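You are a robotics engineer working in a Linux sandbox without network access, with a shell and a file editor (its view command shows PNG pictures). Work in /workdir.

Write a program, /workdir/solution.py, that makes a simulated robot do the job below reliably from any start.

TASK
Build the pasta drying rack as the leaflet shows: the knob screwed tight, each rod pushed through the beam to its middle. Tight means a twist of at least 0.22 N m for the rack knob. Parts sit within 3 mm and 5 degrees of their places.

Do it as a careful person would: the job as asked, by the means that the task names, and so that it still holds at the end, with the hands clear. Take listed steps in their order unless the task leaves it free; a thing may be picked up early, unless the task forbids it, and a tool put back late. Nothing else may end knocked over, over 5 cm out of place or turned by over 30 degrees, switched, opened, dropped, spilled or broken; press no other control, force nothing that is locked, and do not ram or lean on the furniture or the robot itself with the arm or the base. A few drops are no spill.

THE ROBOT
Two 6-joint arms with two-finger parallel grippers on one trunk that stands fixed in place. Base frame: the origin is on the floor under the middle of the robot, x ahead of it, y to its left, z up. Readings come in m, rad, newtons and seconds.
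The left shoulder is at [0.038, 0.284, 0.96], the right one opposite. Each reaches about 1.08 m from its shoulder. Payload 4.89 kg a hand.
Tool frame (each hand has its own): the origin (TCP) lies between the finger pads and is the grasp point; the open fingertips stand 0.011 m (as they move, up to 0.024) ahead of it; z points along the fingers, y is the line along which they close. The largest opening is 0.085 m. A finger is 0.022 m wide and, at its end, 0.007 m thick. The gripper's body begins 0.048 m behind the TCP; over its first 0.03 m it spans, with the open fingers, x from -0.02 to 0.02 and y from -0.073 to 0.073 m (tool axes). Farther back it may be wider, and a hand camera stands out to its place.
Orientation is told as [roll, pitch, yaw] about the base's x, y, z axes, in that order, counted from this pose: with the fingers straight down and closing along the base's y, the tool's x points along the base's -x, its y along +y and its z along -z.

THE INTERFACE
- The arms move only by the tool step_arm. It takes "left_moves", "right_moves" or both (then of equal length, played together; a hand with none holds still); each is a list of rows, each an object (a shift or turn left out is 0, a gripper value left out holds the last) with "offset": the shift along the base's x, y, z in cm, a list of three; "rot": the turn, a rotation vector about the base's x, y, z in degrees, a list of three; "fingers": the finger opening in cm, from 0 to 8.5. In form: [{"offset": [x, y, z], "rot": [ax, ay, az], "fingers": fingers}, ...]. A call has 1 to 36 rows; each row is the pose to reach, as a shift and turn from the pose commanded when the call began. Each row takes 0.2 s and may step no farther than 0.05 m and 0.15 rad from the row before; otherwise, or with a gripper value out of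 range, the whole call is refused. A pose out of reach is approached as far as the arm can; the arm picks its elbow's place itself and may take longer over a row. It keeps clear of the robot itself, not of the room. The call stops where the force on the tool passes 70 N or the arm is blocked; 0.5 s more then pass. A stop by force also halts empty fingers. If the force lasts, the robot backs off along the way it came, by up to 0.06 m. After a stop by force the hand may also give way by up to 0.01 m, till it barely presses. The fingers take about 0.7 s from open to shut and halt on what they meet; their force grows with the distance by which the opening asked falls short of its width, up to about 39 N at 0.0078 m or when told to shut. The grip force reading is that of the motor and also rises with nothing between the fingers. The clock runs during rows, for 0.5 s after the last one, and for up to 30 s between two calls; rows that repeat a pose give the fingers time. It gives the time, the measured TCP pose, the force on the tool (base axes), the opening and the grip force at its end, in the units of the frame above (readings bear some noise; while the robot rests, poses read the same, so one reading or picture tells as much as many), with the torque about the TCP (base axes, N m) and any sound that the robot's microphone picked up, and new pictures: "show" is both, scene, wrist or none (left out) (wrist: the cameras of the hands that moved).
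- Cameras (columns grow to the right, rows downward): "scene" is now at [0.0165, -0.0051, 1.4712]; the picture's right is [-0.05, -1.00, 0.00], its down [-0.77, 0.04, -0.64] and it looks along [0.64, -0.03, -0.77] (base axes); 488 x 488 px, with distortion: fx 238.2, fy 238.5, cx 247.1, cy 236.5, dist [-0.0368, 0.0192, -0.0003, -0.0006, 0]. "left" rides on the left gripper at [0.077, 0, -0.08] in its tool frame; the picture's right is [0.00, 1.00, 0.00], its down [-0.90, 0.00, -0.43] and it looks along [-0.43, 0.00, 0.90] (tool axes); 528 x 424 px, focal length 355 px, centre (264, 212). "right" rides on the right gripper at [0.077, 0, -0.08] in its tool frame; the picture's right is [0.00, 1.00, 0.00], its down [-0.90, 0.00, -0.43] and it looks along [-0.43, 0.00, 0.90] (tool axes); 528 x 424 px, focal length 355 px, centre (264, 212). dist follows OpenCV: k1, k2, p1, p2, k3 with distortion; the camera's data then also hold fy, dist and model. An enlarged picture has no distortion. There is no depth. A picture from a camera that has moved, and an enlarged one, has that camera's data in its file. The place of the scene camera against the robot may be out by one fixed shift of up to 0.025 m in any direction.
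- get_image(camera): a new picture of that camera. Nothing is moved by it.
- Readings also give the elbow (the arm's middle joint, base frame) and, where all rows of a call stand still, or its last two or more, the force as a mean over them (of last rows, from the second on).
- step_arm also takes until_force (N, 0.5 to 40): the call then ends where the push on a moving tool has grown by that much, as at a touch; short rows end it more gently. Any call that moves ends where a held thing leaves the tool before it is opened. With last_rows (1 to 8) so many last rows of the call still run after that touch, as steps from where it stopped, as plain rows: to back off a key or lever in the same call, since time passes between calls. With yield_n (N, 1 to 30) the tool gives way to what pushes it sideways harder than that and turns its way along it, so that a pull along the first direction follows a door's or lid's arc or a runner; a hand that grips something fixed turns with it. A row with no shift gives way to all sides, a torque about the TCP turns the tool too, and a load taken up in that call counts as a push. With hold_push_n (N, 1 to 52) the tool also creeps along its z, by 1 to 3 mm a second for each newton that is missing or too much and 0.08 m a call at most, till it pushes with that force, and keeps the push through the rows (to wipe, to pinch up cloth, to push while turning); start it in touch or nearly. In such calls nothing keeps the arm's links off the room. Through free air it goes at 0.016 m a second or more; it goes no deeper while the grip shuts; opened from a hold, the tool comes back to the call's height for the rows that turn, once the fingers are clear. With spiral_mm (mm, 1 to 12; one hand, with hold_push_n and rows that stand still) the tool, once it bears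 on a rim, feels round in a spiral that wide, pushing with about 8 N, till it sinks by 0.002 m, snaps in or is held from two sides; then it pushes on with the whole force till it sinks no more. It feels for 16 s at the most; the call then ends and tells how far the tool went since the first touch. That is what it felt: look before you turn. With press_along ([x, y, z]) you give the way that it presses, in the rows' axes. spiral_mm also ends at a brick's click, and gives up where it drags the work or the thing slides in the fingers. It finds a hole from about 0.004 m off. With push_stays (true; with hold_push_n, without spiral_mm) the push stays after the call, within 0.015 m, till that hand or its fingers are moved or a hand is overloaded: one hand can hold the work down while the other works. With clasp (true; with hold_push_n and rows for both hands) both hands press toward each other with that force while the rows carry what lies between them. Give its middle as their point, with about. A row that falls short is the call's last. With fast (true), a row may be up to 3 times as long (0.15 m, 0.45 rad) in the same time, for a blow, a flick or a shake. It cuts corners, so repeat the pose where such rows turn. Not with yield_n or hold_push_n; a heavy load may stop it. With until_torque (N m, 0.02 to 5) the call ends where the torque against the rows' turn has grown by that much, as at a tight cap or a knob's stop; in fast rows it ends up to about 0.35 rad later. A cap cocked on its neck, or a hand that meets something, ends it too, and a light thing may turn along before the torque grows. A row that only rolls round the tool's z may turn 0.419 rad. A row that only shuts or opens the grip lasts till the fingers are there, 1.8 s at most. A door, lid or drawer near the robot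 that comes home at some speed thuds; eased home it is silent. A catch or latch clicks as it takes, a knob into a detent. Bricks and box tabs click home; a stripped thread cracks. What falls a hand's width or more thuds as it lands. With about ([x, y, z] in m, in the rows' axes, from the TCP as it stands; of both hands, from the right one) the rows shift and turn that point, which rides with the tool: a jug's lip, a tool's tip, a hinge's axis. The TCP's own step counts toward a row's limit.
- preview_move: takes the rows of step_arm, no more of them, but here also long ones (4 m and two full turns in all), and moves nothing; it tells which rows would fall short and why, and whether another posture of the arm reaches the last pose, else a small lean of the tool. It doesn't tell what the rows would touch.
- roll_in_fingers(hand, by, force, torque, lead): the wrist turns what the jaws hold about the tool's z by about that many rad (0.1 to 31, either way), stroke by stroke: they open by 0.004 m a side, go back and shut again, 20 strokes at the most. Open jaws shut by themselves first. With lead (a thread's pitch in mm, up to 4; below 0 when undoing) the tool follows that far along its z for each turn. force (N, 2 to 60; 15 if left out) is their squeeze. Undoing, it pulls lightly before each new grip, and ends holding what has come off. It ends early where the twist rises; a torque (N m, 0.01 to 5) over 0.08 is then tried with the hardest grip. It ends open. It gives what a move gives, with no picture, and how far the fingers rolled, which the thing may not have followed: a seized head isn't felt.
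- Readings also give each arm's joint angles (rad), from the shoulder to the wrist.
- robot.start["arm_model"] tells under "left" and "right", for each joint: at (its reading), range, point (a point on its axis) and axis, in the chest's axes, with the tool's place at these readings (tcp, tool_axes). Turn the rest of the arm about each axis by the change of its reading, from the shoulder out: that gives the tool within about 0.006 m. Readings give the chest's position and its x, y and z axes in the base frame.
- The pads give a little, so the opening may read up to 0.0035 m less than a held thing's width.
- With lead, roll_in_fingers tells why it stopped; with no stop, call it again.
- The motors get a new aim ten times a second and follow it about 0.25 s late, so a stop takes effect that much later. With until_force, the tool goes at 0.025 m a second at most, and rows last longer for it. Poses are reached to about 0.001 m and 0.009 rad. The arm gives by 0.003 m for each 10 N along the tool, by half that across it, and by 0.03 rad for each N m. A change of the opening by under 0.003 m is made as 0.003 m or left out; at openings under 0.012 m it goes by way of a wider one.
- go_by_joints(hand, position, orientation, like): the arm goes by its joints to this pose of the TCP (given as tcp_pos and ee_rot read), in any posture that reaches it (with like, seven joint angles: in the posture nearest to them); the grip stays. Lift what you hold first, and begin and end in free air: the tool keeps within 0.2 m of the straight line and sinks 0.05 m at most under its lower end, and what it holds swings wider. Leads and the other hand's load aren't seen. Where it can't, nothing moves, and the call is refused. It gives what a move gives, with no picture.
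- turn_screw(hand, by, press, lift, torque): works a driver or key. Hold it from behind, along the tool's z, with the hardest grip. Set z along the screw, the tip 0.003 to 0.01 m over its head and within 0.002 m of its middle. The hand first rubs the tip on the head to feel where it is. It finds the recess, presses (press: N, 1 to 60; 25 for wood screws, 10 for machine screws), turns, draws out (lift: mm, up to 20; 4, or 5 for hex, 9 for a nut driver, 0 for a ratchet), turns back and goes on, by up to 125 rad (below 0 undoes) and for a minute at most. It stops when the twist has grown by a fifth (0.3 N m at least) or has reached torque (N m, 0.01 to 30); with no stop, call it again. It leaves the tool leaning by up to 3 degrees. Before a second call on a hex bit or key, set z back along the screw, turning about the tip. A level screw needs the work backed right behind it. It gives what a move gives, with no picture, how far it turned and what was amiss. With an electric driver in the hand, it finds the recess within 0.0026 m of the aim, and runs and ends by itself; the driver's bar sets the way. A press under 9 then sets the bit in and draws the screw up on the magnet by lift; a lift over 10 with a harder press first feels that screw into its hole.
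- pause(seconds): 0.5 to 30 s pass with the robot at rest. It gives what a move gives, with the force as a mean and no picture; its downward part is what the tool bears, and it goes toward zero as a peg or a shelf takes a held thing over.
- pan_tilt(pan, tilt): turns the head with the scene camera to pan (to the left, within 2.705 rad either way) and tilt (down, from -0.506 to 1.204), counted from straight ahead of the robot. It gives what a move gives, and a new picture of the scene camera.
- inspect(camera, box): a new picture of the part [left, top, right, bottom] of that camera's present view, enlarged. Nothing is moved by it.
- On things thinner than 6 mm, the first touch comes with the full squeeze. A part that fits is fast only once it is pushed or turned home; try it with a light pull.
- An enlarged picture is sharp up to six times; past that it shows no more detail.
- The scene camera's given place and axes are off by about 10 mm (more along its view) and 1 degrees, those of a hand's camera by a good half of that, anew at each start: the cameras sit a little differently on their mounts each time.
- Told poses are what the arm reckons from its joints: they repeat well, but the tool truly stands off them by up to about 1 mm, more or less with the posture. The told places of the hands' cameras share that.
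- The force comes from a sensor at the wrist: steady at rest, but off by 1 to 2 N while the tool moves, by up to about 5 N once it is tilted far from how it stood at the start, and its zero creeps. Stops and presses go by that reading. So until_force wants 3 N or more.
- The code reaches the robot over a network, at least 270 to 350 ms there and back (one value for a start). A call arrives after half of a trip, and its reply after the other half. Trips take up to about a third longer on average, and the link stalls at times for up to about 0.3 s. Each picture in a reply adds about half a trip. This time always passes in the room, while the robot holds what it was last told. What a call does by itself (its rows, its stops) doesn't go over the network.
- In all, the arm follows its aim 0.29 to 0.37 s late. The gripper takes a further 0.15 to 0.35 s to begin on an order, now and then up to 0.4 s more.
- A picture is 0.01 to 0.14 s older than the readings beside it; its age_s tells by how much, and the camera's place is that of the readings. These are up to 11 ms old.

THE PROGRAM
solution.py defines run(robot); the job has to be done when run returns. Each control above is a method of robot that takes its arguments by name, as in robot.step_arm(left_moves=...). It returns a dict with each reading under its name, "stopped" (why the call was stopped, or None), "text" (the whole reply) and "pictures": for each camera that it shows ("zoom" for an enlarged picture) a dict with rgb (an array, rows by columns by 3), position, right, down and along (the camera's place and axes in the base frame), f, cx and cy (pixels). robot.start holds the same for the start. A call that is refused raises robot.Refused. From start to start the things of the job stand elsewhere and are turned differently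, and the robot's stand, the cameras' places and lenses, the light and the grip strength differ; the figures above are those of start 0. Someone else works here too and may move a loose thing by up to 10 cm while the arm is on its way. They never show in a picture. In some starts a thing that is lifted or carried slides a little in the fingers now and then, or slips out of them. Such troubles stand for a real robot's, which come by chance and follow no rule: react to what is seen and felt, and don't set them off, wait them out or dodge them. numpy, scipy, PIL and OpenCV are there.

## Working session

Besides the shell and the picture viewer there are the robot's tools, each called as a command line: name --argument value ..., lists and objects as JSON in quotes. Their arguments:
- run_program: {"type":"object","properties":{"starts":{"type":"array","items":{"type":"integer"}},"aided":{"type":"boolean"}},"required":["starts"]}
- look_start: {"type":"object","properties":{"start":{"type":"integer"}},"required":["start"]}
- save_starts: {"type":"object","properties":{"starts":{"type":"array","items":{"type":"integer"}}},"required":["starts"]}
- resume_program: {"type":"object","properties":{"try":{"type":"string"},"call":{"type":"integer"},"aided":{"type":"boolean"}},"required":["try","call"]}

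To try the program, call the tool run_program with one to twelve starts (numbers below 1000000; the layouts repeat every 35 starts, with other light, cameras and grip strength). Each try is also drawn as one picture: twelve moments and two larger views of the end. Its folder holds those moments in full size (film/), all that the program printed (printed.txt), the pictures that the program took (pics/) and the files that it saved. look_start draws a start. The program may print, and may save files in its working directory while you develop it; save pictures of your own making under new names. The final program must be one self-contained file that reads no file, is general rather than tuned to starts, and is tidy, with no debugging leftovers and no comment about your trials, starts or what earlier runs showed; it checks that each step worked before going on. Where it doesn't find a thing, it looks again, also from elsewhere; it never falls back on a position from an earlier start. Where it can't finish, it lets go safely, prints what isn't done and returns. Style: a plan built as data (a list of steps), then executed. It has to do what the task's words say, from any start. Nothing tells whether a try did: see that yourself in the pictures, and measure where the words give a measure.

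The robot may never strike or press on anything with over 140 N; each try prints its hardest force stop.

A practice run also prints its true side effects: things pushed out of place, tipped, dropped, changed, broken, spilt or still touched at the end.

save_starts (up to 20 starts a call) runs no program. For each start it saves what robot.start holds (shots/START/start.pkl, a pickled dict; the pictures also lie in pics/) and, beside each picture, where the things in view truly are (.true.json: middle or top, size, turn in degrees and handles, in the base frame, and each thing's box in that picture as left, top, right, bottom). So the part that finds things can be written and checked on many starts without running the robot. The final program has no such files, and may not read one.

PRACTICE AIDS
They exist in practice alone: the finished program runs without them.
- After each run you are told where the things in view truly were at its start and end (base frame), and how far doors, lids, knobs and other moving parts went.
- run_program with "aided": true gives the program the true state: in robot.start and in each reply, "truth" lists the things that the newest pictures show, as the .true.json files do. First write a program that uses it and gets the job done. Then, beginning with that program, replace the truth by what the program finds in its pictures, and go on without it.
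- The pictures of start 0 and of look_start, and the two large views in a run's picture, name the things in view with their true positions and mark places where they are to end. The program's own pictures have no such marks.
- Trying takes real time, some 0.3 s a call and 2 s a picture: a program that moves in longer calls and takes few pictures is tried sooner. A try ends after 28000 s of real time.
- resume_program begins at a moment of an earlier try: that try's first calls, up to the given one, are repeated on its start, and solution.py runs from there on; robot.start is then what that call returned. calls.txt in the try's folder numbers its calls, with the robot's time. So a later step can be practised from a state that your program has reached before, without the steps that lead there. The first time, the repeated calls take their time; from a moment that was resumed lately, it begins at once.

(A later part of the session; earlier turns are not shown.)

run_program --starts '[1,5,6,8,16,0,2,3,7,9,12,13]' --aided true

```text
start 1: the program ran to its end; ended at 1472 s after 590 calls; force stops 0; side effects: none; picture: runs/021_start1/film.png
truly, at the start (base frame, m): pasta rack base middle [0.904, -0.128, 0.758], turned 7.0 degrees; rack post middle [0.878, 0.055, 0.752], turned -88.0 degrees; rack beam middle [0.844, 0.122, 0.755], turned -5.0 degrees; spacer ring middle [0.763, 0.228, 0.744], turned -43.0 degrees; drying rod middle [0.808, -0.446, 0.757], turned 23.0 degrees; drying rod middle [0.845, -0.431, 0.757], turned 23.0 degrees; drying rod middle [0.882, -0.415, 0.757], turned 23.0 degrees; drying rod middle [0.919, -0.4, 0.757], turned 23.0 degrees; drying rod middle [0.956, -0.384, 0.757], turned 23.0 degrees; drying rod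 middle [0.993, -0.368, 0.757], turned 23.0 degrees; rack knob middle [0.862, 0.244, 0.753], turned -83.0 degrees; rod rest middle [0.901, -0.407, 0.748], turned -67.0 degrees
truly, at the end (base frame, m): pasta rack base middle [0.808, 0.11, 0.758], turned 34.0 degrees; rack post middle [0.808, 0.11, 0.884], turned -146.0 degrees; rack beam middle [0.808, 0.11, 0.99], turned -56.0 degrees; spacer ring middle [0.808, 0.11, 1.009], turned -86.0 degrees; drying rod middle [0.877, 0.012, 0.991], turned 125.0 degrees; drying rod middle [0.83, 0.077, 0.991], turned 124.0 degrees; drying rod middle [0.786, 0.143, 0.991], turned 125.0 degrees; drying rod middle [0.854, 0.045, 0.991], turned 124.0 degrees; drying rod middle [0.764, 0.177, 0.991], turned 125.0 degrees; drying rod middle [0.74, 0.208, 0.991], turned 124.0 degrees; rack knob middle [0.808, 0.11, 1.027], turned -141.0 degrees
[109] stand the post in the socket: the post slipped out of the fingers
[291] push the second inner rod to its middle: the beam isn't where it was
[470] push the first outer rod to its middle: the fingers met something on their way to the rod
[590] The rack is built.

start 5: the program ran to its end; ended at 1657 s after 673 calls; force stops 0; side effects: none; picture: runs/021_start5/film.png
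truly, at the start (base frame, m): pasta rack base middle [0.9, -0.06, 0.758], turned -95.0 degrees; rack post middle [0.858, 0.1, 0.752], turned -90.0 degrees; rack beam middle [0.904, 0.292, 0.755], turned -97.0 degrees; spacer ring middle [0.666, 0.243, 0.744], turned 52.0 degrees; drying rod middle [0.73, -0.355, 0.757], turned -7.0 degrees; drying rod middle [0.77, -0.36, 0.757], turned -7.0 degrees; drying rod middle [0.81, -0.364, 0.757], turned -7.0 degrees; drying rod middle [0.849, -0.369, 0.757], turned -7.0 degrees; drying rod middle [0.889, -0.374, 0.757], turned -7.0 degrees; drying rod middle [0.929, -0.378, 0.757], turned -7.0 degrees; rack knob middle [0.723, -0.019, 0.753], turned 35.0 degrees; rod rest middle [0.83, -0.367, 0.748], turned -97.0 degrees
truly, at the end (base frame, m): pasta rack base middle [0.763, 0.066, 0.758], turned -45.0 degrees; rack post middle [0.763, 0.066, 0.884], turned -135.0 degrees; rack beam middle [0.763, 0.066, 0.99], turned 135.0 degrees; spacer ring middle [0.763, 0.065, 1.009], turned 38.0 degrees; drying rod middle [0.677, 0.15, 0.991], turned -45.0 degrees; drying rod middle [0.707, 0.123, 0.991], turned -45.0 degrees; drying rod middle [0.821, 0.01, 0.991], turned -45.0 degrees; drying rod middle [0.736, 0.096, 0.991], turned -45.0 degrees; drying rod middle [0.791, 0.038, 0.991], turned -45.0 degrees; drying rod middle [0.849, -0.018, 0.991], turned -45.0 degrees; rack knob middle [0.763, 0.066, 1.027], turned 22.0 degrees
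[67] set the base on the site: the base slipped out of the fingers
[233] push the first inner rod to its middle: the beam isn't where it was
[426] push the second middle rod to its middle: the beam isn't where it was
[496] push the first outer rod to its middle: the fingers met something on their way to the rod
[519] push the first outer rod to its middle: the fingers met something on their way to the rod
[673] The rack is built.

start 6: the program ran to its end; ended at 1912 s after 745 calls; force stops 0; side effects: none; picture: runs/021_start6/film.png
truly, at the start (base frame, m): pasta rack base middle [0.85, -0.059, 0.758], turned 139.0 degrees; rack post middle [0.808, 0.145, 0.752], turned -85.0 degrees; rack beam middle [0.776, 0.201, 0.755], turned -2.0 degrees; spacer ring middle [0.955, 0.216, 0.744], turned -16.0 degrees; drying rod middle [0.867, -0.39, 0.757], turned 21.0 degrees; drying rod middle [0.905, -0.376, 0.757], turned 21.0 degrees; drying rod middle [0.942, -0.362, 0.757], turned 21.0 degrees; drying rod middle [0.98, -0.348, 0.757], turned 21.0 degrees; drying rod middle [1.017, -0.334, 0.757], turned 21.0 degrees; drying rod middle [1.055, -0.32, 0.757], turned 21.0 degrees; rack knob middle [0.815, 0.325, 0.753], turned 175.0 degrees
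truly, at the end (base frame, m): pasta rack base middle [0.766, 0.078, 0.758], turned 139.0 degrees; rack post middle [0.766, 0.078, 0.884], turned -132.0 degrees; rack beam middle [0.767, 0.078, 0.99], turned -43.0 degrees; spacer ring middle [0.766, 0.078, 1.009], turned -42.0 degrees; drying rod middle [0.782, -0.075, 0.988], turned -31.0 degrees; drying rod middle [0.802, 0.058, 0.991], turned 136.0 degrees; drying rod middle [0.741, 0.11, 0.991], turned 137.0 degrees; drying rod middle [0.811, 0.009, 0.991], turned 122.0 degrees; drying rod middle [0.711, 0.136, 0.991], turned -43.0 degrees; drying rod middle [0.679, 0.161, 0.991], turned -43.0 degrees; rack knob middle [0.766, 0.078, 1.027], turned 156.0 degrees
[378] push the first outer rod to its middle: the fingers met something on their way to the rod
[479] push the second outer rod to its middle: the rod has turned too far in the fingers
[581] check all rods: a rod isn't in its hole
[602] find the parts: not to be found: rod
[618] find the parts: not to be found: rod
[634] find the parts: not to be found: rod
[650] find the parts: not to be found: rod
[666] find the parts: not to be found: rod
[682] find the parts: not to be found: rod
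[698] find the parts: not to be found: rod
[714] find the parts: not to be found: rod
[739] check all rods: the rod isn't where it lay
[745] Not done: check all rods; take the hands away

start 8: the program ran to its end; ended at 1470 s after 604 calls; force stops 0; side effects: none; picture: runs/021_start8/film.png
truly, at the start (base frame, m): pasta rack base middle [0.822, -0.031, 0.758], turned -83.0 degrees; rack post middle [0.885, 0.121, 0.752], turned -91.0 degrees; rack beam middle [0.795, 0.297, 0.755], turned 98.0 degrees; drying rod middle [0.71, -0.377, 0.757], turned 7.0 degrees; drying rod middle [0.749, -0.372, 0.757], turned 7.0 degrees; drying rod middle [0.789, -0.367, 0.757], turned 7.0 degrees; drying rod middle [0.829, -0.362, 0.757], turned 7.0 degrees; drying rod middle [0.868, -0.357, 0.757], turned 7.0 degrees; drying rod middle [0.908, -0.352, 0.757], turned 7.0 degrees; rack knob middle [0.715, 0.343, 0.753], turned 103.0 degrees
truly, at the end (base frame, m): pasta rack base middle [0.764, 0.068, 0.758], turned -45.0 degrees; rack post middle [0.764, 0.067, 0.884], turned -135.0 degrees; rack beam middle [0.764, 0.067, 0.99], turned 135.0 degrees; spacer ring middle [0.764, 0.067, 1.009], turned -46.0 degrees; drying rod middle [0.662, 0.134, 0.991], turned 122.0 degrees; drying rod middle [0.793, 0.04, 0.991], turned 135.0 degrees; drying rod middle [0.709, 0.125, 0.991], turned 134.0 degrees; drying rod middle [0.737, 0.096, 0.991], turned 135.0 degrees; drying rod middle [0.82, 0.01, 0.991], turned 134.0 degrees; drying rod middle [0.85, -0.017, 0.991], turned 135.0 degrees; rack knob middle [0.764, 0.067, 1.027], turned 66.0 degrees
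[418] push the first outer rod to its middle: the fingers met something on their way to the rod
[441] push the first outer rod to its middle: the fingers met something on their way to the rod
[604] The rack is built.

start 16: the program ran to its end; ended at 1925 s after 822 calls; force stops 0; side effects: none; picture: runs/021_start16/film.png
truly, at the start (base frame, m): pasta rack base middle [0.856, 0.065, 0.758], turned -3.0 degrees; rack post middle [0.905, 0.223, 0.752], turned -90.0 degrees; rack beam middle [0.85, 0.294, 0.755], turned -7.0 degrees; spacer ring middle [1.036, 0.398, 0.744], turned -57.0 degrees; drying rod middle [0.816, -0.291, 0.757], turned 28.0 degrees; drying rod middle [0.852, -0.272, 0.757], turned 28.0 degrees; drying rod middle [0.887, -0.253, 0.757], turned 28.0 degrees; drying rod middle [0.922, -0.235, 0.757], turned 28.0 degrees; drying rod middle [0.958, -0.216, 0.757], turned 28.0 degrees; drying rod middle [0.993, -0.197, 0.757], turned 28.0 degrees; rack knob middle [0.714, 0.097, 0.753], turned -27.0 degrees; rod rest middle [0.905, -0.244, 0.748], turned -62.0 degrees
truly, at the end (base frame, m): pasta rack base middle [0.821, 0.154, 0.758], turned -46.0 degrees; rack post middle [0.821, 0.154, 0.884], turned -136.0 degrees; rack beam middle [0.82, 0.155, 0.99], turned -46.0 degrees; spacer ring middle [0.821, 0.155, 1.009], turned -75.0 degrees; drying rod middle [0.903, 0.068, 0.991], turned 134.0 degrees; drying rod middle [0.848, 0.126, 0.991], turned 135.0 degrees; drying rod middle [0.792, 0.183, 0.991], turned 135.0 degrees; drying rod middle [0.876, 0.097, 0.991], turned 134.0 degrees; drying rod middle [0.763, 0.211, 0.991], turned 133.0 degrees; drying rod middle [0.659, 0.167, 0.988], turned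 -31.0 degrees; rack knob middle [0.821, 0.154, 1.027], turned -65.0 degrees
[295] push the first inner rod to its middle: it doesn't come right
[660] push the second outer rod to its middle: it doesn't come right
[677] push the second outer rod to its middle: a rod isn't in its hole
[693] find the parts: not to be found: rod
[709] find the parts: not to be found: rod
[725] find the parts: not to be found: rod
[741] find the parts: not to be found: rod
[757] find the parts: not to be found: rod
[773] find the parts: not to be found: rod
[789] find the parts: not to be found: rod
[805] find the parts: not to be found: rod
[821] find the parts: not to be found: rod
[822] Not done: push the second outer rod to its middle; check all rods; take the hands away

start 0: the program ran to its end; ended at 440 s after 201 calls; force stops 0; side effects: none; picture: runs/021_start0/film.png
truly, at the start (base frame, m): pasta rack base middle [0.76, -0.092, 0.758], turned -21.0 degrees; rack post middle [0.839, 0.074, 0.752], turned -92.0 degrees; rack beam middle [0.704, 0.268, 0.755], turned 105.0 degrees; spacer ring middle [0.847, 0.205, 0.744], turned -158.0 degrees; drying rod middle [0.841, -0.351, 0.757], turned -25.0 degrees; drying rod middle [0.878, -0.368, 0.757], turned -25.0 degrees; drying rod middle [0.914, -0.385, 0.757], turned -25.0 degrees; drying rod middle [0.95, -0.402, 0.757], turned -25.0 degrees; drying rod middle [0.986, -0.419, 0.757], turned -25.0 degrees; drying rod middle [1.022, -0.436, 0.757], turned -25.0 degrees; rack knob middle [0.796, 0.165, 0.753], turned -165.0 degrees
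truly, at the end (base frame, m): pasta rack base middle [0.76, 0.06, 0.758], turned -45.0 degrees; rack post middle [0.76, 0.06, 0.884], turned -135.0 degrees; rack beam middle [0.846, 0.264, 0.755], turned 174.0 degrees; spacer ring middle [0.842, 0.214, 0.744], turned -180.0 degrees; drying rod middle [0.841, -0.351, 0.757], turned -25.0 degrees; drying rod middle [0.755, -0.041, 0.765], turned -45.0 degrees; drying rod middle [0.841, -0.103, 0.745], turned 138.0 degrees; drying rod middle [0.95, -0.402, 0.757], turned -25.0 degrees; drying rod middle [0.986, -0.419, 0.757], turned -25.0 degrees; drying rod middle [1.022, -0.436, 0.757], turned -25.0 degrees; rack knob middle [0.73, 0.155, 0.773], turned 178.0 degrees
[198] there is no room for the left hand

start 2: the program ran to its end; ended at 505 s after 199 calls; force stops 0; side effects: pr rod3 on the floor; picture: runs/021_start2/film.png
truly, at the start (base frame, m): pasta rack base middle [0.983, -0.13, 0.758], turned -90.0 degrees; rack post middle [0.894, 0.067, 0.752], turned -92.0 degrees; rack beam middle [0.858, 0.117, 0.755], turned -2.0 degrees; spacer ring middle [0.8, -0.125, 0.744], turned 141.0 degrees; drying rod middle [0.741, -0.384, 0.757], turned -6.0 degrees; drying rod middle [0.781, -0.389, 0.757], turned -6.0 degrees; drying rod middle [0.82, -0.393, 0.757], turned -6.0 degrees; drying rod middle [0.86, -0.397, 0.757], turned -6.0 degrees; drying rod middle [0.9, -0.402, 0.757], turned -6.0 degrees; drying rod middle [0.94, -0.406, 0.757], turned -6.0 degrees; rack knob middle [0.805, 0.179, 0.753], turned -167.0 degrees; rod rest middle [0.841, -0.395, 0.748], turned -96.0 degrees
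truly, at the end (base frame, m): pasta rack base middle [0.821, 0.151, 0.758], turned -45.0 degrees; rack post middle [0.821, 0.151, 0.884], turned -135.0 degrees; rack beam middle [0.891, 0.32, 0.755], turned -31.0 degrees; spacer ring middle [0.86, 0.001, 0.744], turned -179.0 degrees; drying rod middle [0.741, -0.384, 0.757], turned -6.0 degrees; drying rod middle [0.78, -0.389, 0.757], turned -6.0 degrees; drying rod middle [0.412, 0.069, 0.005], turned 122.0 degrees; drying rod middle [0.854, -0.297, 0.758], turned 78.0 degrees; drying rod middle [0.901, -0.402, 0.757], turned 174.0 degrees; drying rod middle [0.941, -0.406, 0.757], turned 174.0 degrees; rack knob middle [0.803, -0.027, 0.753], turned 37.0 degrees
[192] there is no room for the left hand
[192] there is no room for the left hand

start 3: the program ran to its end; ended at 414 s after 179 calls; force stops 0; side effects: none; picture: runs/021_start3/film.png
truly, at the start (base frame, m): pasta rack base middle [0.821, -0.024, 0.758], turned 85.0 degrees; rack post middle [0.912, 0.132, 0.752], turned -79.0 degrees; rack beam middle [0.791, 0.391, 0.755], turned -5.0 degrees; spacer ring middle [0.905, 0.303, 0.744], turned -42.0 degrees; drying rod middle [0.751, -0.354, 0.757], turned 0.0 degrees; drying rod middle [0.791, -0.354, 0.757], turned 0.0 degrees; drying rod middle [0.831, -0.355, 0.757], turned 0.0 degrees; drying rod middle [0.871, -0.355, 0.757], turned 0.0 degrees; drying rod middle [0.911, -0.355, 0.757], turned 0.0 degrees; drying rod middle [0.951, -0.355, 0.757], turned 0.0 degrees; rack knob middle [0.794, 0.214, 0.753], turned -133.0 degrees; rod rest middle [0.851, -0.355, 0.748], turned -90.0 degrees
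truly, at the end (base frame, m): pasta rack base middle [0.759, 0.06, 0.758], turned 135.0 degrees; rack post middle [0.759, 0.06, 0.884], turned -135.0 degrees; rack beam middle [0.808, 0.356, 0.755], turned -13.0 degrees; spacer ring middle [0.905, 0.303, 0.744], turned -42.0 degrees; drying rod middle [0.751, -0.356, 0.757], turned -1.0 degrees; drying rod middle [0.791, -0.354, 0.757], turned 0.0 degrees; drying rod middle [0.782, -0.206, 0.745], turned -49.0 degrees; drying rod middle [0.885, -0.278, 0.76], turned -148.0 degrees; drying rod middle [0.912, -0.355, 0.757], turned 180.0 degrees; drying rod middle [0.951, -0.355, 0.757], turned 0.0 degrees; rack knob middle [0.781, 0.148, 0.773], turned -146.0 degrees
[109] the fingers met something on their way to the spacer ring

start 7: the program ran to its end; ended at 100 s after 38 calls; force stops 0; side effects: none; picture: runs/021_start7/film.png
truly, at the start (base frame, m): pasta rack base middle [0.857, -0.112, 0.758], turned 65.0 degrees; rack post middle [0.967, 0.046, 0.752], turned -90.0 degrees; rack beam middle [1.027, 0.238, 0.755], turned 80.0 degrees; spacer ring middle [0.842, 0.264, 0.744], turned -118.0 degrees; drying rod middle [0.723, -0.416, 0.757], turned -1.0 degrees; drying rod middle [0.763, -0.416, 0.757], turned -1.0 degrees; drying rod middle [0.803, -0.417, 0.757], turned -1.0 degrees; drying rod middle [0.843, -0.417, 0.757], turned -1.0 degrees; drying rod middle [0.883, -0.418, 0.757], turned -1.0 degrees; drying rod middle [0.923, -0.418, 0.757], turned -1.0 degrees; rack knob middle [0.744, 0.151, 0.753], turned -148.0 degrees; rod rest middle [0.824, -0.417, 0.748], turned -91.0 degrees
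truly, at the end (base frame, m): pasta rack base middle [0.857, -0.112, 0.758], turned 65.0 degrees; rack post middle [0.967, 0.045, 0.752], turned -90.0 degrees; rack beam middle [1.027, 0.238, 0.755], turned 80.0 degrees; spacer ring middle [0.842, 0.264, 0.744], turned -118.0 degrees; drying rod middle [0.723, -0.416, 0.757], turned -1.0 degrees; drying rod middle [0.763, -0.416, 0.757], turned -1.0 degrees; drying rod middle [0.803, -0.417, 0.757], turned -1.0 degrees; drying rod middle [0.843, -0.417, 0.757], turned -1.0 degrees; drying rod middle [0.883, -0.418, 0.757], turned -1.0 degrees; drying rod middle [0.923, -0.418, 0.757], turned -1.0 degrees; rack knob middle [0.744, 0.151, 0.753], turned -148.0 degrees; leaflet middle [1.238, -0.079, 0.873], turned -87.0 degrees
[38] clear the site: the post slipped out of the fingers

start 9: the program ran to its end; ended at 394 s after 176 calls; force stops 0; side effects: pr rod4 on the floor; picture: runs/021_start9/film.png
truly, at the start (base frame, m): pasta rack base middle [0.778, -0.047, 0.758], turned 70.0 degrees; rack post middle [0.832, 0.109, 0.752], turned -93.0 degrees; rack beam middle [0.837, 0.164, 0.755], turned 0.0 degrees; spacer ring middle [0.907, 0.36, 0.744], turned 21.0 degrees; drying rod middle [0.693, -0.322, 0.757], turned 4.0 degrees; drying rod middle [0.733, -0.319, 0.757], turned 4.0 degrees; drying rod middle [0.773, -0.317, 0.757], turned 4.0 degrees; drying rod middle [0.813, -0.314, 0.757], turned 4.0 degrees; drying rod middle [0.853, -0.312, 0.757], turned 4.0 degrees; drying rod middle [0.893, -0.309, 0.757], turned 4.0 degrees; rack knob middle [0.76, 0.335, 0.753], turned -28.0 degrees; rod rest middle [0.793, -0.315, 0.748], turned -86.0 degrees
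truly, at the end (base frame, m): pasta rack base middle [0.759, 0.061, 0.758], turned 44.0 degrees; rack post middle [0.759, 0.061, 0.884], turned -136.0 degrees; rack beam middle [0.835, 0.183, 0.755], turned -27.0 degrees; spacer ring middle [0.782, 0.114, 0.764], turned 14.0 degrees; drying rod middle [0.693, -0.322, 0.757], turned 4.0 degrees; drying rod middle [0.733, -0.319, 0.757], turned 4.0 degrees; drying rod middle [0.772, -0.317, 0.757], turned 4.0 degrees; drying rod middle [0.033, -0.411, 0.005], turned 131.0 degrees; drying rod middle [0.827, -0.119, 0.745], turned -98.0 degrees; drying rod middle [0.892, -0.309, 0.757], turned 4.0 degrees; rack knob middle [0.805, 0.166, 0.772], turned -17.0 degrees
[169] there is no room for the left hand

start 12: the program ran to its end; ended at 450 s after 182 calls; force stops 0; side effects: none; picture: runs/021_start12/film.png
truly, at the start (base frame, m): pasta rack base middle [0.906, -0.021, 0.758], turned -1.0 degrees; rack post middle [0.889, 0.133, 0.752], turned -91.0 degrees; rack beam middle [0.652, 0.047, 0.755], turned -92.0 degrees; spacer ring middle [0.92, 0.334, 0.744], turned 100.0 degrees; drying rod middle [0.733, -0.397, 0.757], turned 16.0 degrees; drying rod middle [0.772, -0.385, 0.757], turned 16.0 degrees; drying rod middle [0.81, -0.374, 0.757], turned 16.0 degrees; drying rod middle [0.849, -0.363, 0.757], turned 16.0 degrees; drying rod middle [0.887, -0.352, 0.757], turned 16.0 degrees; drying rod middle [0.925, -0.34, 0.757], turned 16.0 degrees; rack knob middle [0.668, 0.264, 0.753], turned 4.0 degrees; rod rest middle [0.83, -0.368, 0.748], turned -74.0 degrees
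truly, at the end (base frame, m): pasta rack base middle [0.76, 0.06, 0.758], turned 45.0 degrees; rack post middle [0.76, 0.06, 0.884], turned -135.0 degrees; rack beam middle [0.846, 0.175, 0.753], turned -38.0 degrees; spacer ring middle [0.845, 0.174, 0.77], turned 76.0 degrees; drying rod middle [0.733, -0.397, 0.757], turned 16.0 degrees; drying rod middle [0.71, -0.049, 0.762], turned -64.0 degrees; drying rod middle [0.789, -0.185, 0.745], turned -98.0 degrees; drying rod middle [0.849, -0.363, 0.757], turned 16.0 degrees; drying rod middle [0.887, -0.352, 0.757], turned 16.0 degrees; drying rod middle [0.925, -0.34, 0.757], turned 16.0 degrees; rack knob middle [1.023, 0.022, 0.757], turned 110.0 degrees
[181] the left arm doesn't reach there
[181] the left arm doesn't reach there

start 13: the program ran to its end; ended at 422 s after 173 calls; force stops 0; side effects: none; picture: runs/021_start13/film.png
truly, at the start (base frame, m): pasta rack base middle [0.893, -0.08, 0.758], turned -99.0 degrees; rack post middle [0.84, 0.09, 0.752], turned -101.0 degrees; rack beam middle [0.93, 0.377, 0.755], turned 84.0 degrees; spacer ring middle [0.842, 0.223, 0.744], turned -17.0 degrees; drying rod middle [0.702, -0.382, 0.757], turned 11.0 degrees; drying rod middle [0.741, -0.374, 0.757], turned 11.0 degrees; drying rod middle [0.78, -0.367, 0.757], turned 11.0 degrees; drying rod middle [0.819, -0.36, 0.757], turned 11.0 degrees; drying rod middle [0.859, -0.352, 0.757], turned 11.0 degrees; drying rod middle [0.898, -0.345, 0.757], turned 11.0 degrees; rack knob middle [0.688, 0.182, 0.753], turned -97.0 degrees; rod rest middle [0.8, -0.363, 0.748], turned -79.0 degrees
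truly, at the end (base frame, m): pasta rack base middle [0.76, 0.062, 0.758], turned -45.0 degrees; rack post middle [0.76, 0.062, 0.884], turned -135.0 degrees; rack beam middle [0.94, 0.32, 0.753], turned 65.0 degrees; spacer ring middle [0.648, 0.309, 0.744], turned 104.0 degrees; drying rod middle [0.701, -0.382, 0.757], turned 11.0 degrees; drying rod middle [0.795, -0.16, 0.745], turned -99.0 degrees; drying rod middle [0.769, -0.08, 0.745], turned -93.0 degrees; drying rod middle [0.819, -0.36, 0.757], turned 11.0 degrees; drying rod middle [0.859, -0.352, 0.757], turned 11.0 degrees; drying rod middle [0.898, -0.345, 0.757], turned 11.0 degrees; rack knob middle [0.92, 0.419, 0.753], turned 23.0 degrees
[108] the spacer ring isn't where it lay
```

```bash
cd /workdir; ls; ls dev; wc -l dev/[a-h]_*.py; ls runs | tail -30
```

```text
dev
pics
runs
shots
solution.py
start0
a_geom.py
b.sh
b_vision.py
build.py
c_parts.py
d_arm.py
devlib.py
dry.py
e_hand.py
ed.py
f_find.py
fing.pkl
g_bench.py
h_steps.py
kin.py
lay
lg.sh
lib0.py
lib1.py
mont.py
mounts.pkl
old
pm.py
t_cal.py
t_dims.py
t_f2.py
t_f3.py
t_f4.py
t_find.py
t_fing.py
t_hold.py
t_ik.py
t_lay.py
t_reach.py
t_reach2.py
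t_rod.py
t_slide.py
t_snap.py
t_sp.py
t_stat.py
t_swing.py
t_top.py
t_v.py
vl.py
x_drop.py
x_exp1.py
x_keys.py
x_log.py
x_run.py
x_survey.py
   69 dev/a_geom.py
  230 dev/b_vision.py
  248 dev/c_parts.py
  108 dev/d_arm.py
  225 dev/e_hand.py
   91 dev/f_find.py
  318 dev/g_bench.py
  547 dev/h_steps.py
 1836 total
017_start18
017_start19
018_start0
018_start1
018_start10
018_start7
019_start1
019_start2
019_start3
019_start7
020_start1
020_start11
020_start16
020_start4
020_start5
020_start6
020_start8
020_start9
021_start0
021_start1
021_start12
021_start13
021_start16
021_start2
021_start3
021_start5
021_start6
021_start7
021_start8
021_start9
```

```bash
cd /workdir/dev; cat a_geom.py b_vision.py
```

```text
"""Builds the pasta drying rack: base, post, beam, spacer ring, knob and six rods."""
from collections import namedtuple
from copy import copy
from dataclasses import dataclass
from itertools import product

import cv2
import numpy as np
from scipy.spatial import ConvexHull
from scipy.spatial.transform import Rotation

# ---------------------------------------------------------------- poses

X, Y, Z = np.eye(3)
inv = np.linalg.inv
norm = np.linalg.norm


def pose(at=(0, 0, 0), axes=np.eye(3)):
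    out = np.eye(4)
    out[:3, :3], out[:3, 3] = axes, at
    return out


def shift(x=0.0, y=0.0, z=0.0):
    return pose((x, y, z))


def turn(axis, degrees):
    return pose(axes=cv2.Rodrigues(np.radians(degrees) * np.asarray(axis, float))[0])


def twist(six):
    """The pose with this shift (m) and rotation vector (rad)."""
    return pose(six[:3], cv2.Rodrigues(np.asarray(six[3:], float))[0])


def rotvec(axes):
    return Rotation.from_matrix(axes[:3, :3]).as_rotvec()


def apply(frame, points):
    return np.asarray(points, float) @ frame[:3, :3].T + frame[:3, 3]


def gap(a, b):
    """Distance (m) and angle (degrees) between two poses."""
    return norm(a[:3, 3] - b[:3, 3]), np.degrees(norm(rotvec(a[:3, :3] @ b[:3, :3].T)))


def between(a, b, share):
    axes = cv2.Rodrigues(share * rotvec(b[:3, :3] @ a[:3, :3].T))[0] @ a[:3, :3]
    return pose(a[:3, 3] + share * (b[:3, 3] - a[:3, 3]), axes)


def heading(vector):
    return np.degrees(np.arctan2(vector[1], vector[0]))


def wrap(degrees, period=360):
    return (degrees + period / 2) % period - period / 2


DOWN = pose(axes=np.diag([-1.0, 1.0, -1.0]))


def hand_pose(at, yaw=0.0, pitch=0.0, roll=0.0):
    """Fingers down at a point; a pitch below zero points them ahead, along the yaw."""
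    return pose(at) @ turn(Z, yaw) @ turn(Y, pitch) @ turn(X, roll) @ DOWN


# ---------------------------------------------------------------- pictures

class View:
    """A picture and the pose of the camera that took it."""

    def __init__(self, picture, camera, tool=None, screens=()):
        self.rgb = picture["rgb"].astype(np.float32)
        self.smooth = cv2.GaussianBlur(self.rgb, (0, 0), 0.7)
        self.f = picture["f"]
        self.centre = np.array([picture["cx"], picture["cy"]]) - 0.5
        self.size = np.array(self.rgb.shape[1::-1])
        self.camera, self.tool, self.screens = camera, tool, list(screens)

    def pixels(self, points, frame=np.eye(4)):
        local = apply(inv(self.camera) @ frame, points)
        return self.centre + self.f * local[..., :2] / np.maximum(local[..., 2:], 1e-3)

    def holds(self, pixels, margin=3):
        return np.all((pixels > margin) & (pixels < self.size - 1 - margin), axis=-1)

    def colours(self, pixels):
        flat = np.asarray(pixels, np.float32).reshape(len(pixels), -1, 2)
        out = cv2.remap(self.smooth, flat, None, cv2.INTER_LINEAR, borderMode=cv2.BORDER_REPLICATE)
        return out.reshape(np.shape(pixels)[:-1] + (3,))

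    def behind(self, blocks):
        """The same view, with what these blocks hide left out."""
        out = copy(self)
        out.screens = self.screens + list(blocks)
        return out

    def sees(self, points):
        """Which of these points lie in the picture and behind no screen."""
        return self.holds(self.pixels(points)) & ~hidden(points, self.camera[:3, 3], self.screens)


Block = namedtuple("Block", "frame half")


def block(low, high):
    low, high = np.minimum(low, high), np.maximum(low, high)
    return Block(pose((low + high) / 2), (high - low) / 2)


def placed(frame, blocks, grow=0.0):
    return [Block(frame @ b.frame, b.half + grow) for b in blocks]


def hidden(points, eye, blocks):
    """For each point: does the line of sight pass through one of the blocks?"""
    out = np.zeros(len(points), bool)
    for frame, half in blocks:
        back = inv(frame)
        start = apply(back, eye)
        way = apply(back, points) - start
        way[np.abs(way) < 1e-9] = 1e-9
        a, b = (-half - start) / way, (half - start) / way
        enter, leave = np.minimum(a, b).max(1), np.maximum(a, b).min(1)
        out |= (enter < leave) & (enter < 1) & (leave > 0)
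    return out


# ---------------------------------------------------------------- outlines and their fit

def line(a, b, spacing=0.002, inset=0.0012):
    """Points and tangents along a straight edge, without its very ends."""
    a, b = np.array(a, float), np.array(b, float)
    length = norm(b - a)
    way = (b - a) / length
    inset = min(inset, length / 4)
    steps = np.linspace(inset, length - inset, max(2, int(length / spacing)))
    return np.hstack([a + steps[:, None] * way, np.tile(way, (len(steps), 1))])


def circle(centre, radius, u=X, v=Y, count=28):
    angles = (np.arange(count) + 0.5) * 2 * np.pi / count
    cos, sin = np.cos(angles)[:, None], np.sin(angles)[:, None]
    return np.hstack([np.asarray(centre) + radius * (cos * u + sin * v), cos * v - sin * u])


def square(half, z, spacing=0.002):
    corners = [(half, half, z), (-half, half, z), (-half, -half, z), (half, -half, z)]
    return np.vstack([line(corners[k - 1], corners[k], spacing) for k in range(4)])


def box_edges(low, high, eye, spacing=0.004):
    """The edges of a box that border on a face which the eye sees at not too flat an angle."""
    ends = np.array([low, high], float)
    reach = norm(eye - ends.mean(0))
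    facing = np.array([ends[0] - eye, eye - ends[1]]) / reach
    out = [np.zeros((0, 6))]
    for along in range(3):
        i, j = (along + 1) % 3, (along + 2) % 3
        for m in range(2):
            for n in range(2):
                if max(facing[m, i], facing[n, j]) > 0.1:
                    a = ends[0].copy()
                    a[i], a[j] = ends[m, i], ends[n, j]
                    b = a.copy()
                    b[along] = ends[1, along]
                    out.append(line(a, b, spacing))
    return np.vstack(out)


def flanks(a, b, radius, eye, spacing=0.002):
    """The two lines that bound a cylinder as the eye sees it."""
    a, b = np.array(a, float), np.array(b, float)
    way = (b - a) / norm(b - a)
    toward = eye - a - (eye - a) @ way * way
    cos = min(1.0, radius / norm(toward))
    toward /= norm(toward)
    side = np.cross(way, toward) * np.sqrt(1 - cos ** 2)
    return np.vstack([line(a + radius * (cos * toward + s * side), b + radius * (cos * toward + s * side), spacing)
                      for s in (1, -1)])


def facing_arc(ring, centre, eye, least=0.15):
    """The part of a circle on a cylinder that looks toward the eye."""
    out, sight = ring[:, :3] - centre, eye - ring[:, :3]
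    return ring[np.sum(out * sight, 1) > least * norm(out, axis=1) * norm(sight, axis=1)]


def moved(outline, frame):
    """The outline of a thing that stands at this pose."""
    def moved_outline(eye):
        edges = outline(apply(inv(frame), eye))
        return np.hstack([apply(frame, edges[:, :3]), edges[:, 3:] @ frame[:3, :3].T])
    return moved_outline


Match = namedtuple("Match", "points normals targets weights")


def edge_strength(view, pixels, normals, offsets):
    """How sharply the colour changes across each edge sample, at these offsets from it."""
    along = normals[:, ::-1] * (1, -1)
    grid = (pixels[:, None, None] + offsets[None, :, None, None] * normals[:, None, None]
            + np.array([-1.5, 0, 1.5])[None, None, :, None] * along[:, None, None])
    profile = view.colours(grid).mean(2)
    change = norm(np.gradient(profile, offsets, axis=1), axis=2)
    return change / (30 + profile.mean((1, 2))[:, None]) * 100


def visible_outline(view, outline, frame):
    """Points of the outline that the view shows, their pixels and their normals in the picture."""
    edges = outline(apply(inv(frame), view.camera[:3, 3]))
    points = edges[:, :3]
    pixels = view.pixels(points, frame)
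    along = view.pixels(points + 1e-4 * edges[:, 3:], frame) - pixels
    keep = view.sees(apply(frame, points)) & (norm(along, axis=1) > 1e-9)
    along = along[keep] / norm(along[keep], axis=1)[:, None]
    return points[keep], pixels[keep], along[:, ::-1] * (1, -1)


def match(view, outline, frame, reach):
    """For each outline point the nearest clear edge in the picture, within reach (pixels)."""
    points, pixels, normals = visible_outline(view, outline, frame)
    if not len(points):
        return Match(points, normals, pixels, np.zeros(0))
    offsets = np.arange(-np.ceil(reach) - 1, np.ceil(reach) + 1.1, 0.5)
    strength = edge_strength(view, pixels, normals, offsets)
    inner = strength[:, 1:-1]
    peaks = (inner >= strength[:, :-2]) & (inner > strength[:, 2:]) & (inner > 2.0)
    merit = peaks * np.sqrt(np.minimum(inner, 25)) * np.exp(-0.5 * (offsets[1:-1] / reach) ** 2)
    best, rows = merit.argmax(1) + 1, np.arange(len(points))
    before, top, after = (strength[rows, best + k] for k in (-1, 0, 1))
    found = offsets[best] + 0.25 * (before - after) / np.minimum(before - 2 * top + after, -1e-6)
    weights = (merit.max(1) > 0) * np.minimum(top / 8, 1)
    return Match(points, normals, pixels + np.clip(found, -reach - 1, reach + 1)[:, None] * normals, weights)


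def misses(view, found, frame):
    return np.sum((view.pixels(found.points, frame) - found.targets) * found.normals, 1)


def pixels_per_metre(view, outline, frame):
    points = visible_outline(view, outline, frame)[0]
    return view.f / np.median(apply(inv(view.camera) @ frame, points)[:, 2]) if len(points) else view.f


CLEAR, PLAUSIBLE = 0.85, 0.5


class Fit(namedtuple("Fit", "pose support weakest count")):
    """A pose, the share of its outline that edges back, that share for the least sure direction, and its points."""

    @property
    def quality(self):
        return min(self.support, self.weakest)


def fit(outline, views, guess, freedom, reach=0.003, carriers=None):
    """Moves a pose till its outline lies on the edges in the views.

    freedom is the expected spread of the pose about the guess, along and about its own axes, in m and
    degrees. With carriers, the pose counts from a frame that stood at these poses for the views.
    """
    spread = np.array(freedom, float) * [1, 1, 1, *[np.pi / 180] * 3]
    free = np.flatnonzero(spread)
    carriers = carriers or [np.eye(4)] * len(views)
    outlines = outline if isinstance(outline, list) else [outline] * len(views)
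    scales = [pixels_per_metre(v, o, c @ guess) for v, o, c in zip(views, outlines, carriers)]
    now = guess
    for share in (1, 0.7, 0.45, 0.3, 0.18, 0.1, 0.05, 0.05):
        reaches = [np.clip(share * reach * s, 1.5, 45) for s in scales]
        found = [match(v, o, c @ now, r) for v, o, c, r in zip(views, outlines, carriers, reaches)]
        weights = np.concatenate([m.weights for m in found])
        limits = np.concatenate([np.full(len(m.points), r) for m, r in zip(found, reaches)])
        if np.count_nonzero(weights) < 8:
            return Fit(now, 0.0, 0.0, len(weights))

        def residual(at):
            return np.concatenate([misses(v, m, c @ at) for v, m, c in zip(views, found, carriers)])

        for _ in range(3):
            miss = residual(now)
            slope = np.stack([(residual(now @ twist(1e-5 * np.eye(6)[k])) - miss) / 1e-5 for k in free], 1)
            trust = weights / (1 + (miss / (0.35 * limits)) ** 2) / (0.7 * limits) ** 2
            away = inv(guess) @ now
            away = np.r_[away[:3, 3], rotvec(away)][free]
            pull = 1 / (spread[free] ** 2 + 4 * away ** 2)
            step = np.zeros(6)
            step[free] = -np.linalg.solve(slope.T @ (slope * trust[:, None]) + np.diag(pull),
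                                          slope.T @ (trust * miss) + pull * away)
            now = now @ twist(step)
    backed = np.clip(2 * weights - 0.6, 0, 1) * (np.abs(residual(now)) < 0.8 * limits)
    say = (slope[:, free < 2] / max(scales)) ** 2
    return Fit(now, backed.mean(), np.min((backed @ say + 0.5) / (say.sum(0) + 0.5), initial=1), len(weights))
```

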